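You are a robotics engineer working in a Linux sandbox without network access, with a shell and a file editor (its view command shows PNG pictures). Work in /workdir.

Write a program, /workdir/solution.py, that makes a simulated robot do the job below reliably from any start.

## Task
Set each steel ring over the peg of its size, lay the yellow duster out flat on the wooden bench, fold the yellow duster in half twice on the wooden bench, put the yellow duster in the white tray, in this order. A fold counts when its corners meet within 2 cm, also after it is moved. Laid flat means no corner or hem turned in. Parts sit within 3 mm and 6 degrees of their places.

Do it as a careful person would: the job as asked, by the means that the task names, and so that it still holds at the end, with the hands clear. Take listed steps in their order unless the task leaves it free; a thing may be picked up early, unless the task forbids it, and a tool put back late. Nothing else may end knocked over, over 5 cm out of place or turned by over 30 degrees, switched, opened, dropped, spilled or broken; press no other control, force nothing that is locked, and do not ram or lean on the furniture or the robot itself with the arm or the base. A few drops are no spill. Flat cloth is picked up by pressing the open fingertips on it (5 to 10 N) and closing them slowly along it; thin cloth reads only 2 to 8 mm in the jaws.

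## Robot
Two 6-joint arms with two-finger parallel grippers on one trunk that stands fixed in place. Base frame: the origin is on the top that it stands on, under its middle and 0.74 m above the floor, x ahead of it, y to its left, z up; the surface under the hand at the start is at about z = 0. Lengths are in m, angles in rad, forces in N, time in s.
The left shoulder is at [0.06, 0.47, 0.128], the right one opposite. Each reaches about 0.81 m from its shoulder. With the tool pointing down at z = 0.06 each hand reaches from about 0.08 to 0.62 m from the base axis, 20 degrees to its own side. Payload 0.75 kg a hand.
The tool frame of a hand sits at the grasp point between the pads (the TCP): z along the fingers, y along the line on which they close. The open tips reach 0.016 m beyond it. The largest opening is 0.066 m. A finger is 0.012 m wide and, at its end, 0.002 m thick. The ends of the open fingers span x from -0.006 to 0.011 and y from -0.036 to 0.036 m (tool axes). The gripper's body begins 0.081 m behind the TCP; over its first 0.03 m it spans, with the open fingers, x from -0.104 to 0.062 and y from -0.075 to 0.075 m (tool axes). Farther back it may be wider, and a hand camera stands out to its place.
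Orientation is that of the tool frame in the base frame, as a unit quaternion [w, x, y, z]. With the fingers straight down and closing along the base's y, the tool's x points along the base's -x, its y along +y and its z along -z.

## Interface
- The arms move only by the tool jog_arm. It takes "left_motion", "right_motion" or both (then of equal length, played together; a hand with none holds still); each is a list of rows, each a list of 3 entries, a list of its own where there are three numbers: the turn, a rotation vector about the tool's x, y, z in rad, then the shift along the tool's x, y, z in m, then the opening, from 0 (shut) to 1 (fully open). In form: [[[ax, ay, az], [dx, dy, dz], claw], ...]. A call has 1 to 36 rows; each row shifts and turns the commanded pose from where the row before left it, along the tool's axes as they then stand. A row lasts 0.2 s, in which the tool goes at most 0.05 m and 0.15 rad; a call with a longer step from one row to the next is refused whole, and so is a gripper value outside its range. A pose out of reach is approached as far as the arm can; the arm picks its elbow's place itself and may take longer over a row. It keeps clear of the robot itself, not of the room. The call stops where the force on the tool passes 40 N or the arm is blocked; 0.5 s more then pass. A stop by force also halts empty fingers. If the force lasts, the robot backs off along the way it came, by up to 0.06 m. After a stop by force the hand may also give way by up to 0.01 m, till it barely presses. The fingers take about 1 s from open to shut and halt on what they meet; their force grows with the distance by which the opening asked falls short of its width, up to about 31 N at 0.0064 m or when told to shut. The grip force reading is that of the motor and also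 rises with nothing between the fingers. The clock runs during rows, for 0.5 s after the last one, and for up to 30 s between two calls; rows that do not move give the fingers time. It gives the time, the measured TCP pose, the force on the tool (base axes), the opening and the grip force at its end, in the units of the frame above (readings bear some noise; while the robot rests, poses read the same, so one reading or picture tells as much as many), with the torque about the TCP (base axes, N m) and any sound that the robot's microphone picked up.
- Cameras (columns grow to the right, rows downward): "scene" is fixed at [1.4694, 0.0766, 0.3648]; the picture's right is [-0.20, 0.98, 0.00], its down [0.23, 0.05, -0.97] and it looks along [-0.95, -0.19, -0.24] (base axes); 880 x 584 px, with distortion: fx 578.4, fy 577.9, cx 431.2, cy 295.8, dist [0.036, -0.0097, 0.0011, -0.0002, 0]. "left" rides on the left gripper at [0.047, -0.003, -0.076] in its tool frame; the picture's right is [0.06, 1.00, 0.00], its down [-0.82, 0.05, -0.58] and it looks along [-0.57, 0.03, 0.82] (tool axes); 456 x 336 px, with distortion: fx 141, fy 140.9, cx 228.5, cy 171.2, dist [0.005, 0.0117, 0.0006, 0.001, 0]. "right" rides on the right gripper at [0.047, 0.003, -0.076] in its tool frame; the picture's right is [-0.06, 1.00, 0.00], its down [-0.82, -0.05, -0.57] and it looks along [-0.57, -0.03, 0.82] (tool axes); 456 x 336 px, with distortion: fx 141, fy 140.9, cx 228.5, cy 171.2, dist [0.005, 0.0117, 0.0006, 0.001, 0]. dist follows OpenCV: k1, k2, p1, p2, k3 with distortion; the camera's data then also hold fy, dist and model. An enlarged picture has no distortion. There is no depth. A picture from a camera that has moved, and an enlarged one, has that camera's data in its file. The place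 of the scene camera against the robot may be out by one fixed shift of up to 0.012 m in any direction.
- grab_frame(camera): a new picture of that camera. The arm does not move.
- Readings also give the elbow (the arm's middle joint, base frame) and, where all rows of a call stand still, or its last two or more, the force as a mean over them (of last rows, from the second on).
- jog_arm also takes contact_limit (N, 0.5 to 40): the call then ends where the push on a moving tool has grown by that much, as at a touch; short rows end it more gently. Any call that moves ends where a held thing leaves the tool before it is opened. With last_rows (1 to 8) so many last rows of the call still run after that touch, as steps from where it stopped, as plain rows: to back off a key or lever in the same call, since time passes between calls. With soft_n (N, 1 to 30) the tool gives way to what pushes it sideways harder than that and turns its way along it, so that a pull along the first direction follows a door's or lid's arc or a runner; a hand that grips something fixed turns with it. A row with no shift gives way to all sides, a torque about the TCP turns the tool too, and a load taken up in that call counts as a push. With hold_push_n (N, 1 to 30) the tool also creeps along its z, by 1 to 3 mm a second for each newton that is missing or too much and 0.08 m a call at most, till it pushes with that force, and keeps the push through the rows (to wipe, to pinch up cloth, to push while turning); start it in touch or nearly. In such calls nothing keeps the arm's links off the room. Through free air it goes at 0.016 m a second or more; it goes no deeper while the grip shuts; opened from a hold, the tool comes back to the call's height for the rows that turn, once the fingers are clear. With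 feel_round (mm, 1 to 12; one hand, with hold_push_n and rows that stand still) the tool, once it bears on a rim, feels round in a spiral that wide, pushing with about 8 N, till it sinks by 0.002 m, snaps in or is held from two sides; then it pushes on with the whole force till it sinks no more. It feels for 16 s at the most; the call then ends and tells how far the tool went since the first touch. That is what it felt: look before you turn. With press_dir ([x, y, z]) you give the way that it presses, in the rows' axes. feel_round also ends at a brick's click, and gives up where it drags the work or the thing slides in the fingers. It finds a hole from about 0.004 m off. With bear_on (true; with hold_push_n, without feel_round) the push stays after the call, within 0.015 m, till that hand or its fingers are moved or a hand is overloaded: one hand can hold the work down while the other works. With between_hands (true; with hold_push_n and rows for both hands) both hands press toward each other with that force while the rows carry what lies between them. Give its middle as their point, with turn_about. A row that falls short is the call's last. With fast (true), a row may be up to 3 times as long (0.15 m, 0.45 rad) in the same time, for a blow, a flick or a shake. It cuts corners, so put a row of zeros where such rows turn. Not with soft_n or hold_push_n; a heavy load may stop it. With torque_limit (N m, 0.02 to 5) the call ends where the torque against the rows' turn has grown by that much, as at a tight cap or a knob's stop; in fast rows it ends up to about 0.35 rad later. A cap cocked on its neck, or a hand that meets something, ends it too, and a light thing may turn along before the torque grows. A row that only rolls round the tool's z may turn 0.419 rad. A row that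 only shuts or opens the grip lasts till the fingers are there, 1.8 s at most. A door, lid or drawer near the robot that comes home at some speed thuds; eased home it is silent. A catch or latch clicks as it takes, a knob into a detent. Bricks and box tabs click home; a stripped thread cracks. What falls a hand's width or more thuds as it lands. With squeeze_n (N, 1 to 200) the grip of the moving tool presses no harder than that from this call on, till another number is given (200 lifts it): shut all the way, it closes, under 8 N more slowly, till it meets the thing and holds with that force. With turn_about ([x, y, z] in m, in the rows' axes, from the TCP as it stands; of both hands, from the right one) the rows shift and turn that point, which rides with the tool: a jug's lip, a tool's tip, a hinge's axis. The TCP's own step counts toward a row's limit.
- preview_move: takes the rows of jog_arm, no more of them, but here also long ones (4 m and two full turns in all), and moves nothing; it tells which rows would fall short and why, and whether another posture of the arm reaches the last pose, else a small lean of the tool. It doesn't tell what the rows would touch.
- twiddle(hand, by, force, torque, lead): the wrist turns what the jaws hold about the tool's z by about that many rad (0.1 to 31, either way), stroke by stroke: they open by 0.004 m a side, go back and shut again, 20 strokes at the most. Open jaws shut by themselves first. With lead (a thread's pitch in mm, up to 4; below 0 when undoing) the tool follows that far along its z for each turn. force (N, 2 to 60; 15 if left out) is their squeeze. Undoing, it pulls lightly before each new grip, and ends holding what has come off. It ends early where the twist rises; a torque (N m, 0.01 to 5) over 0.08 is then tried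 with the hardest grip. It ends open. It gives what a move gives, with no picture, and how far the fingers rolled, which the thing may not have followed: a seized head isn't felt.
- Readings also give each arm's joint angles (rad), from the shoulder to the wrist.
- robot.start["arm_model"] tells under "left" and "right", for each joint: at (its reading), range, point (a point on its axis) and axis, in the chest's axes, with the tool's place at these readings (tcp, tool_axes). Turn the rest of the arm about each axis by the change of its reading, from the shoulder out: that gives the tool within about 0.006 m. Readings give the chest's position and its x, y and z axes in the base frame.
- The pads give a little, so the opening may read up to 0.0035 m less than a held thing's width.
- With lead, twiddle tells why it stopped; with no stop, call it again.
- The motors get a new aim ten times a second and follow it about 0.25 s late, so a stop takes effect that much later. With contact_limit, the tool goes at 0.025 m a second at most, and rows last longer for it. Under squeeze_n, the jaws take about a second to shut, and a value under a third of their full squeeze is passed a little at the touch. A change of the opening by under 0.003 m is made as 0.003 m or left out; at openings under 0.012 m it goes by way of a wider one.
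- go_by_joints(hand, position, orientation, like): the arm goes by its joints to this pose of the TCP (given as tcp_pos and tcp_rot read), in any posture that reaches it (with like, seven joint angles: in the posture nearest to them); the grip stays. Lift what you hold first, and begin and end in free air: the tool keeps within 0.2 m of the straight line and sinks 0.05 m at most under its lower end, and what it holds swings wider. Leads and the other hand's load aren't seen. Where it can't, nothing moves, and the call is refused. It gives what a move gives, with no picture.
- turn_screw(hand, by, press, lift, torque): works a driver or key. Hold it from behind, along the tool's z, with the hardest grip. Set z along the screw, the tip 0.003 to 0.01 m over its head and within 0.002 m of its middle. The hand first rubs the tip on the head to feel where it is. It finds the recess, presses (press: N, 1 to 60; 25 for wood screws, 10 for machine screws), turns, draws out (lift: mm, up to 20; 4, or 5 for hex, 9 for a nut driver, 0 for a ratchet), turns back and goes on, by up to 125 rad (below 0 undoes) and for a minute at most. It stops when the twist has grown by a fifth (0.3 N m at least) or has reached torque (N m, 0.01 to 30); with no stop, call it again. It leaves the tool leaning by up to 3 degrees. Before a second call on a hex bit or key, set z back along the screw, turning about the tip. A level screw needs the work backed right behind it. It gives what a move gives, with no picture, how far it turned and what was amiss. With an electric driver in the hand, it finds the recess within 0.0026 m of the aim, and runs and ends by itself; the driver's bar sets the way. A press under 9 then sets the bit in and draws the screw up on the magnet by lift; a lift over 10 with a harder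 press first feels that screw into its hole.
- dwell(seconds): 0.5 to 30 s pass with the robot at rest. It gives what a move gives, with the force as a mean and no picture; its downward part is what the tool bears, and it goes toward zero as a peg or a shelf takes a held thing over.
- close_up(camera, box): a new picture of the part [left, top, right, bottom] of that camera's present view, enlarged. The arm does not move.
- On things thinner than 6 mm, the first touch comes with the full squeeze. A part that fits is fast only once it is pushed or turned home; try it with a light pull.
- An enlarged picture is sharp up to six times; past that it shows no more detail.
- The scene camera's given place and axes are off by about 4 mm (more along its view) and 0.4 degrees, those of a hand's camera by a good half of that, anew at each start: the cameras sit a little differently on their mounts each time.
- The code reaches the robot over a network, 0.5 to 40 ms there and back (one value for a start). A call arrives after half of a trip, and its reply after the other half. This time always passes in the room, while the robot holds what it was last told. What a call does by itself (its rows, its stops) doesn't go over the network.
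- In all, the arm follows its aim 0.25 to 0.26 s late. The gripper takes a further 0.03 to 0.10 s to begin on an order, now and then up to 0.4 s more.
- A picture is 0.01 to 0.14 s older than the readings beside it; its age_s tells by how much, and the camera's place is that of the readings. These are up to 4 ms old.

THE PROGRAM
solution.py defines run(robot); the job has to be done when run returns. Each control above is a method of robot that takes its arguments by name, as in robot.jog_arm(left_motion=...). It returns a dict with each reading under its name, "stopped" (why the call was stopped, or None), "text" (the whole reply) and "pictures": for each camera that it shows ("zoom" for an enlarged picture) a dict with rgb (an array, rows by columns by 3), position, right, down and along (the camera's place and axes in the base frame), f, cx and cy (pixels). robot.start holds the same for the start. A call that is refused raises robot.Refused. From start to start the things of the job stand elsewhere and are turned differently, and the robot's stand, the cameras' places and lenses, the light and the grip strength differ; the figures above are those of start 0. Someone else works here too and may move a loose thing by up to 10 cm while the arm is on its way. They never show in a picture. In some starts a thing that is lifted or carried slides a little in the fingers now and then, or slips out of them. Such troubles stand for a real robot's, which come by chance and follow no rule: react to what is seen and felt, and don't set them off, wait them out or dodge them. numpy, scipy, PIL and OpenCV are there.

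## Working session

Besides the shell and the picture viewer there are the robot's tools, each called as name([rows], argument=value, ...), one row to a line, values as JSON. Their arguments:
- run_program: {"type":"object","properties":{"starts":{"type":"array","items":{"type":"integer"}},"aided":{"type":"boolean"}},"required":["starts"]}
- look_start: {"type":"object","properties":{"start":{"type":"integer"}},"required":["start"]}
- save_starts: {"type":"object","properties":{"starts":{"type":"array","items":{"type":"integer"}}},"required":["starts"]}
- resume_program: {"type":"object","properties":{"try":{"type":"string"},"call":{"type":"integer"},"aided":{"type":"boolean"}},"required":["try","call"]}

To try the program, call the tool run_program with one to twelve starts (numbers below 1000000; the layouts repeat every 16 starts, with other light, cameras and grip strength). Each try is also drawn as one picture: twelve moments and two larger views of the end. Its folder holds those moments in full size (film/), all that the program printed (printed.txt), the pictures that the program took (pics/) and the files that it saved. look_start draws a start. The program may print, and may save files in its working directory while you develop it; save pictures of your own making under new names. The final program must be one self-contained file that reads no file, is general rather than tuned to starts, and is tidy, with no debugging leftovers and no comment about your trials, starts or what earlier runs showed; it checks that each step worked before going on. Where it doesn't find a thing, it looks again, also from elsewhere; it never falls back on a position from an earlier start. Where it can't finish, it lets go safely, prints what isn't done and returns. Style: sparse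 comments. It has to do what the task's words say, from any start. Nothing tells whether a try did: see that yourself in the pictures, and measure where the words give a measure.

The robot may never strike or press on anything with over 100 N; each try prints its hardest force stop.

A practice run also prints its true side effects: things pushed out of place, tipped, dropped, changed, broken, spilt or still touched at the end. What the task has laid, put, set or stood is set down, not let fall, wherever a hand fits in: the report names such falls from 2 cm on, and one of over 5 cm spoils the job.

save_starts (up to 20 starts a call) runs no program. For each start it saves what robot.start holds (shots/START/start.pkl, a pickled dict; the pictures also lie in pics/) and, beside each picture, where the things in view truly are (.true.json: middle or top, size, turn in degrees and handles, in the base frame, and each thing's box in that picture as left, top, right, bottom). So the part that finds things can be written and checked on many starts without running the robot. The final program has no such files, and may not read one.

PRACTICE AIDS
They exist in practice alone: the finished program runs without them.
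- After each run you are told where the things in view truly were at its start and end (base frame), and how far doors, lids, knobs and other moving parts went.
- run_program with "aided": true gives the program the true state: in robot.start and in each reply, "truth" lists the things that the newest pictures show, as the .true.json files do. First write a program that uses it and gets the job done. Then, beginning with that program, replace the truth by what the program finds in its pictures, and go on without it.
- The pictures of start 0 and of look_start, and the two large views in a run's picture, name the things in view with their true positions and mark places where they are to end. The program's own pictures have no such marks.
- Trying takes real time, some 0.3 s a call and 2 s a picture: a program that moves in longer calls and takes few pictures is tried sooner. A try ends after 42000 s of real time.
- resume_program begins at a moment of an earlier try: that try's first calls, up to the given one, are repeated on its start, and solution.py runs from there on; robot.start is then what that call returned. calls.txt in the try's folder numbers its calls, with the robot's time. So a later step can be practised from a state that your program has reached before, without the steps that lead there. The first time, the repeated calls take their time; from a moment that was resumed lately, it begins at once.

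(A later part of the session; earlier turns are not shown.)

View /tmp/a.png

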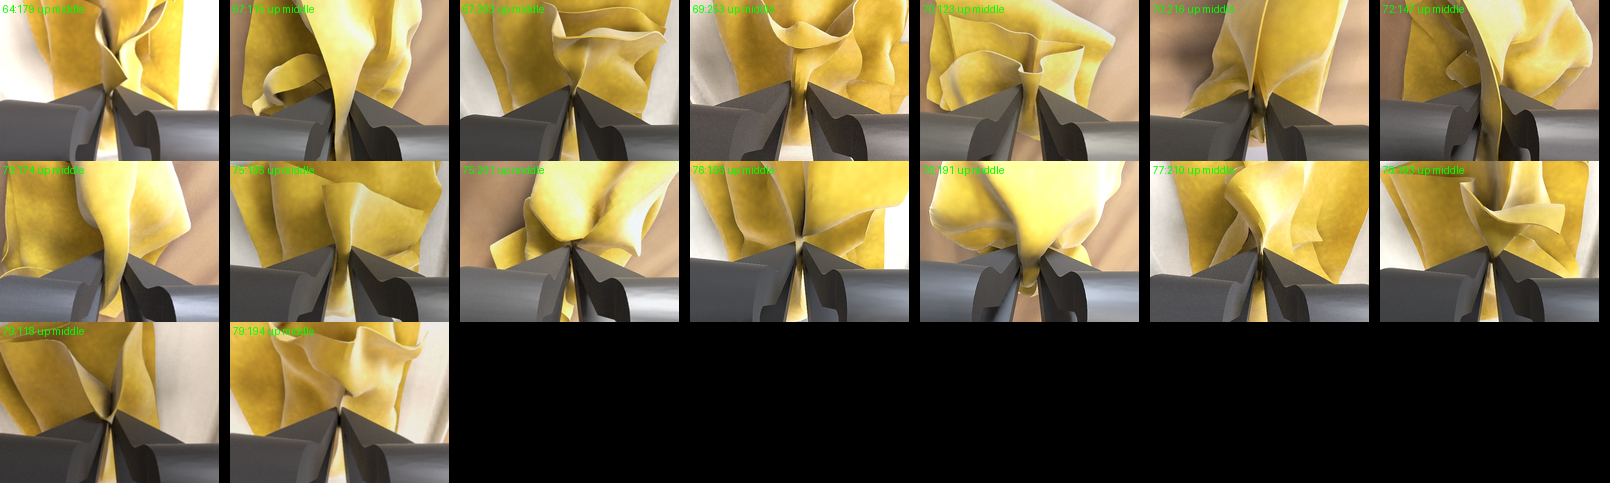

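```bash
cd /workdir && wc -l src/*.py exp/m1.py && cat src/core.py
```

```text
   451 src/cloth.py
   372 src/cloth_v2.py
   323 src/core.py
   152 src/core_old.py
   273 src/core_v1.py
    96 src/dev.py
   356 src/rings.py
   312 src/rings_v1.py
   300 src/see.py
   151 src/see_old.py
   291 src/see_v1.py
   148 src/sheet.py
    23 exp/m1.py
  3248 total
from contextlib import contextmanager, suppress
from itertools import permutations

import cv2
import numpy as np
from scipy.ndimage import gaussian_filter1d, maximum_filter
from scipy.optimize import least_squares
from scipy.spatial.transform import Rotation

UP = np.array([0.0, 0.0, 1.0])
DOWN = np.diag([-1.0, 1.0, -1.0])
TIP = 0.016
JAW = 0.066
UPPER_ARM, FOREARM, WRIST = 0.306, 0.3, 0.2
# Expected errors of an arm: six joint offsets, its base's shift, its camera's turn and shift.
ARM_ERRORS = np.r_[[0.011] * 3, [0.035] * 3, [0.004] * 3, [0.005] * 3, [0.002] * 3]
# How far each joint rests from its command: by its load, and to either side by its friction.
SAG = np.array([0.0, 0.018, 0.003, 0.0, 0.004, 0.002])
PLAY = np.array([0.007, 0.022, 0.025, 0.02, 0.014, 0.013])


class Trouble(Exception):
    """A step could not be done."""


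def turn(vector):
    return Rotation.from_rotvec(vector).as_matrix()


def turn_of(matrix):
    return Rotation.from_matrix(matrix).as_rotvec()


def norm(v):
    return np.linalg.norm(v, axis=-1)


def unit(v):
    return v / np.maximum(norm(v), 1e-9)[..., None]


def limited(v, length):
    return v * length / max(length, norm(v))


def wrap(angle):
    return (angle + np.pi) % (2 * np.pi) - np.pi


def heading(v):
    return np.arctan2(v[1], v[0])


def level(angle):
    return np.array([np.cos(angle), np.sin(angle), 0.0])


def at(point, z):
    return np.array([point[0], point[1], z])


def moved(pose, shift):
    return np.r_[pose[:3] + shift, pose[3:]]


def axes_of(pose):
    """Tool axes of a pose [x, y, z, yaw, tilt, roll]; tilt points the fingers ahead."""
    return Rotation.from_euler("ZYX", [pose[3], -pose[4], pose[5]]).as_matrix() @ DOWN


def eye(distance, angle=0.09):
    """A point in the hand camera's clear view, in tool axes."""
    return np.array([0.047 - distance * np.sin(angle), 0.0, distance * np.cos(angle) - 0.076])


class Hand:
    """One arm. Poses are true ones; `errors` ties them to what the motors read."""

    def __init__(self, side, start):
        self.side = side
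        self.sign = 1 if side == "left" else -1
        self.shoulder = np.array(start["chest position"]) + start["arm_model"][side]["point"][1]
        self.errors = np.zeros(len(ARM_ERRORS))
        self.read(start)
        self.sent = self.reading
        self.home = [*self.angles[:6], 0.0]
        self.adrift = False
        self.grip = 1.0
        self.lens = start["pictures"][side]
        pos, rot = self.reading
        axes = np.c_[self.lens["right"], self.lens["down"], self.lens["along"]]
        self.mount = (self.lens["position"] - pos) @ rot, Rotation.from_matrix(rot.T @ axes).as_matrix()

    def read(self, reply):
        w, x, y, z = reply[self.side + "_tcp_rot"]
        self.reading = np.array(reply[self.side + "_tcp_pos"]), Rotation.from_quat([x, y, z, w]).as_matrix()
        self.force = np.array(reply[self.side + "_force"])
        self.width = reply[self.side + "_width"]
        self.angles = reply[self.side + "_joint angles"]

    def joints(self, pos, rot):
        """Points and axes of the six joints."""
        wrist = pos - WRIST * rot[:, 2]
        span = wrist - self.shoulder
        side = level(heading(span) + np.pi / 2)
        lift = np.arccos(min(1.0, (UPPER_ARM ** 2 + span @ span - FOREARM ** 2) / (2 * UPPER_ARM * norm(span))))
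        elbow = self.shoulder + UPPER_ARM * turn(-lift * side) @ unit(span)
        fore = unit(wrist - elbow)
        return (np.array([self.shoulder, self.shoulder, elbow, wrist, wrist, wrist]),
                np.array([UP, side, side, fore, unit(np.cross(fore, rot[:, 2])), rot[:, 2]]))

    def true(self, pos, rot):
        points, axes = self.joints(pos, rot)
        shifted = pos
        for point, axis, offset in zip(points[::-1], axes[::-1], self.errors[5::-1]):
            swing = turn(axis * offset)
            shifted, rot = point + swing @ (shifted - point), swing @ rot
        return shifted + self.errors[6:9], rot

    def as_read(self, pose):
        wanted = axes_of(pose)
        pos, rot = pose[:3], wanted
        for _ in range(3):
            true_pos, true_rot = self.true(pos, rot)
            pos, rot = pos + pose[:3] - true_pos, wanted @ true_rot.T @ rot
        return pos, rot

    def pose_of(self, reading):
        pos, rot = self.true(*reading)
        yaw, pitch, roll = Rotation.from_matrix(rot @ DOWN).as_euler("ZYX")
        return np.r_[pos, self.bearing(pos) + wrap(yaw - self.bearing(pos)), -pitch, roll]

    @property
    def now(self):
        return self.pose_of(self.reading)

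    @property
    def aim(self):
        return self.pose_of(self.sent)

    @property
    def tips(self):
        pos, rot = self.true(*self.reading)
        return pos + TIP * rot[:, 2]

    @property
    def rest(self):
        return self.pose(np.array([0.3, 0.33 * self.sign, 0.23]))

    def camera(self, reading):
        pos, rot = self.true(*reading)
        return pos + rot @ (self.mount[0] + self.errors[12:]), rot @ turn(self.errors[9:12]) @ self.mount[1]

    def bearing(self, point):
        return heading(np.asarray(point)[:2] - self.shoulder[:2])

    def reaches(self, pose, spare=0.012):
        pos, rot = self.as_read(pose)
        points, axes = self.joints(pos, rot)
        return (norm(points[3] - self.shoulder) < UPPER_ARM + FOREARM - spare
                and points[2, 2] - self.shoulder[2] > 0.048 + spare
                and axes[3] @ axes[5] > np.cos(2.19 - 6 * spare))

    def pose(self, point, yaw=None, tilt=0.0, spot=(0.0, 0.0, 0.0), spare=0.012, roll=0.0, loose=False):
        """A pose with the tool's spot at the point, tilted (if loose, also rolled) as far as the reach needs."""
        bearing = self.bearing(point)
        yaw = bearing if yaw is None else bearing + wrap(yaw - bearing)
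        way = level(bearing - yaw)[:2] if loose else np.array([np.sign(np.cos(bearing - yaw)), 0.0])
        for extra in np.arange(0, 1.3, 0.04):
            pose = np.r_[point, yaw, np.array([tilt, roll]) + extra * way]
            pose[:3] -= axes_of(pose) @ spot
            if self.reaches(pose, spare):
                return pose
        raise Trouble(f"the {self.side} hand does not reach {np.round(point, 2)}")

    def rates(self, pose):
        """Change of the pose with each joint."""
        points, axes = self.joints(*self.as_read(pose))
        angles = np.c_[UP, -level(pose[3] + np.pi / 2), -axes_of(pose)[:, 0]]
        return np.r_[np.cross(axes, pose[:3] - points).T, np.linalg.solve(angles, axes.T)]

    def row(self, pose, grip):
        """The row from the commanded pose to this one, drawn in where it lies beyond the arm's length."""
        last_pos, last_rot = self.sent
        pos, rot = self.as_read(pose)
        span = pos - WRIST * rot[:, 2] - self.shoulder
        furthest = np.sqrt(max(0.01, (UPPER_ARM + FOREARM - 0.0015) ** 2 - span[2] ** 2))
        pos = pos - max(0.0, norm(span[:2]) - furthest) * level(heading(span))
        swing, step = limited(turn_of(last_rot.T @ rot), 0.149), limited((pos - last_pos) @ last_rot, 0.0495)
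        self.sent, self.grip = (last_pos + last_rot @ step, last_rot @ turn(swing)), float(grip)
        return [swing.tolist(), step.tolist(), self.grip]


class Body:
    """Moves the hands, keeps track of their commanded poses and takes their pictures."""

    def __init__(self, robot):
        self.robot = robot
        self.left = Hand("left", robot.start)
        self.right = Hand("right", robot.start)
        self.hands = (self.left, self.right)

    def other(self, hand):
        return self.right if hand is self.left else self.left

    def note(self, reply):
        for hand in self.hands:
            hand.read(reply)
        return reply

    def play(self, tracks, **options):
        """Runs {hand: [(pose, grip), ...]}, a row an entry. False if it did not run as asked."""
        for first in range(0, len(next(iter(tracks.values()))), 36):
            rows = {hand.side + "_motion": [hand.row(*step) for step in track[first:first + 36]]
                    for hand, track in tracks.items()}
            try:
                reply = self.note(self.robot.jog_arm(**rows, **options))
            except self.robot.Refused as refusal:
                for hand in tracks:
                    hand.sent, hand.adrift = hand.reading, True
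                raise Trouble(f"a move was refused: {refusal}") from None
            dev_note(self, reply, rows, options)  # dev
            if reply["stopped"] or "out of reach" in reply["text"]:
                lost = [hand for hand in tracks if reply["stopped"] or norm((hand.now - hand.aim)[:3]) > 0.03]
                for hand in tracks:
                    hand.adrift = True
                    hand.sent = hand.reading if hand in lost else hand.sent
                if lost:
                    return False
        return True

    def anchor(self, hand, pose, like):
        """Goes by the joints, which also makes the arm's commanded pose known again after a stop."""
        pos, rot = hand.as_read(pose)
        orientation = np.roll(Rotation.from_matrix(rot).as_quat(), 1).tolist()
        with suppress(self.robot.Refused):
            reply = self.note(self.robot.go_by_joints(hand=hand.side, position=pos.tolist(), orientation=orientation, like=like))
            hand.sent, hand.adrift = (pos, rot), False
            dev_note(self, reply)  # dev

    def move(self, goals, speed=0.22, grip=None, hold=0, **options):
        """Moves {hand: pose or list of poses} together on straight legs."""
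        paths = {hand: np.vstack([hand.aim, poses]) for hand, poses in goals.items()}
        tracks = {hand: [] for hand in goals}
        for leg in range(1, len(next(iter(paths.values())))):
            steps = [path[leg] - path[leg - 1] for path in paths.values()]
            rows = int(max(max(norm(step[:3]) / (0.2 * speed), norm(step[3:]) / 0.125) for step in steps)) + 1
            for hand, path in paths.items():
                opening = hand.grip if grip is None else min(1.0, grip / JAW)
                tracks[hand] += [(pose, opening) for pose in np.linspace(path[leg - 1], path[leg], rows + 1)[1:]]
        return self.play({hand: track + track[-1:] * hold for hand, track in tracks.items()}, **options)

    def shift(self, hand, shift, **options):
        return self.move({hand: moved(hand.aim, shift)}, **options)

    def rise(self, hand, z):
        """Goes straight up until the readings show the height."""
        for _ in range(3):
            if hand.now[2] < z:
                self.shift(hand, (z + 0.015 - hand.now[2]) * UP, speed=0.1)

    def travel(self, goals, height=0.09, **options):
        """Goes to {hand: pose} at no less than the height, and makes up for a stop on the way."""
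        def raised(pose):
            return moved(pose, max(0.0, height - pose[2]) * UP)

        for _ in range(3):
            for hand in goals:
                if abs(hand.angles[4]) > 2.3 or hand.angles[5] < 0:
                    log('UNWIND', hand.side, hand.angles)  # dev
                    self.anchor(hand, hand.pose(at(hand.shoulder + 0.4 * level(hand.bearing(hand.now)), 0.24)), hand.home)
            legs = {hand: [raised(hand.aim), raised(goal), goal] for hand, goal in goals.items()}
            self.move(legs, **options)
            if all(norm((hand.now - goal)[:3]) < 0.03 for hand, goal in goals.items()):
                for hand, goal in goals.items():
                    if hand.adrift and goal[2] > 0.085:
                        self.anchor(hand, goal, hand.angles)
                return
            for hand in goals:
                hand.sent, hand.adrift = hand.reading, True
        raise Trouble("an arm is held up")

    def alone(self, hand, goal, height, **options):
        """Travels with one hand while the other gets out of the way."""
        other = self.other(hand)
        if other.sign * other.aim[1] > 0.3:
            self.travel({hand: goal}, height, **options)
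        elif hand.width < hand.grip * JAW + 0.005:
            self.travel({other: other.rest, hand: goal}, height, **options)
        else:
            self.travel({other: other.rest})
            self.travel({hand: goal}, height, **options)

    def ease(self, goals, tolerance, **options):
        """Comes down on {hand: pose} with each joint's friction taken up the way that a further descent needs."""
        leads, backs = {}, {}
        for hand, goal in goals.items():
            rates = hand.rates(goal)
            sinking = np.linalg.solve(rates, [0, 0, -1, 0, 0, 0])
            ways = np.where(sinking < -0.1, -1.0, 1.0)
            leads[hand] = rates @ (ways * PLAY - SAG)
            backs[hand] = -rates @ (2.4 * ways * PLAY + 0.006 * sinking)
        for _ in range(3):
            self.move({hand: [goal + leads[hand] + share * backs[hand] for share in (1.2, 0.25)]
                       for hand, goal in goals.items()}, speed=0.14, **options)
            self.move({hand: goal + hand.aim - hand.now for hand, goal in goals.items()}, speed=0.05)
            leads = {hand: hand.aim - hand.now for hand in goals}
            for hand, goal in goals.items(): log('   ease', (hand.now - goal) * 1000)  # dev
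            if all(norm((hand.now - goal)[:3] * [1, 1, 0.3]) < tolerance for hand, goal in goals.items()):
                return True
        return False

    def picture(self, hand, point, zoom):
        """An enlarged picture from the hand's camera, centred on the point as far as it can be."""
        pos, rot = hand.camera(hand.reading)
        local = (point - pos) @ rot
        size = np.array(hand.lens["rgb"].shape[1::-1])
        middle = hand.lens["f"] * local[:2] / max(local[2], 0.01) + [hand.lens["cx"], hand.lens["cy"]]
        corner = np.clip(middle - size / zoom / 2, 0, size - size / zoom)
        box = np.r_[corner, corner + size / zoom].astype(int).tolist()
        reply = self.robot.close_up(camera=hand.side, box=box)
        dev_pic(reply, hand.side, box, self)  # dev
        return View(reply["pictures"]["zoom"], hand)
```

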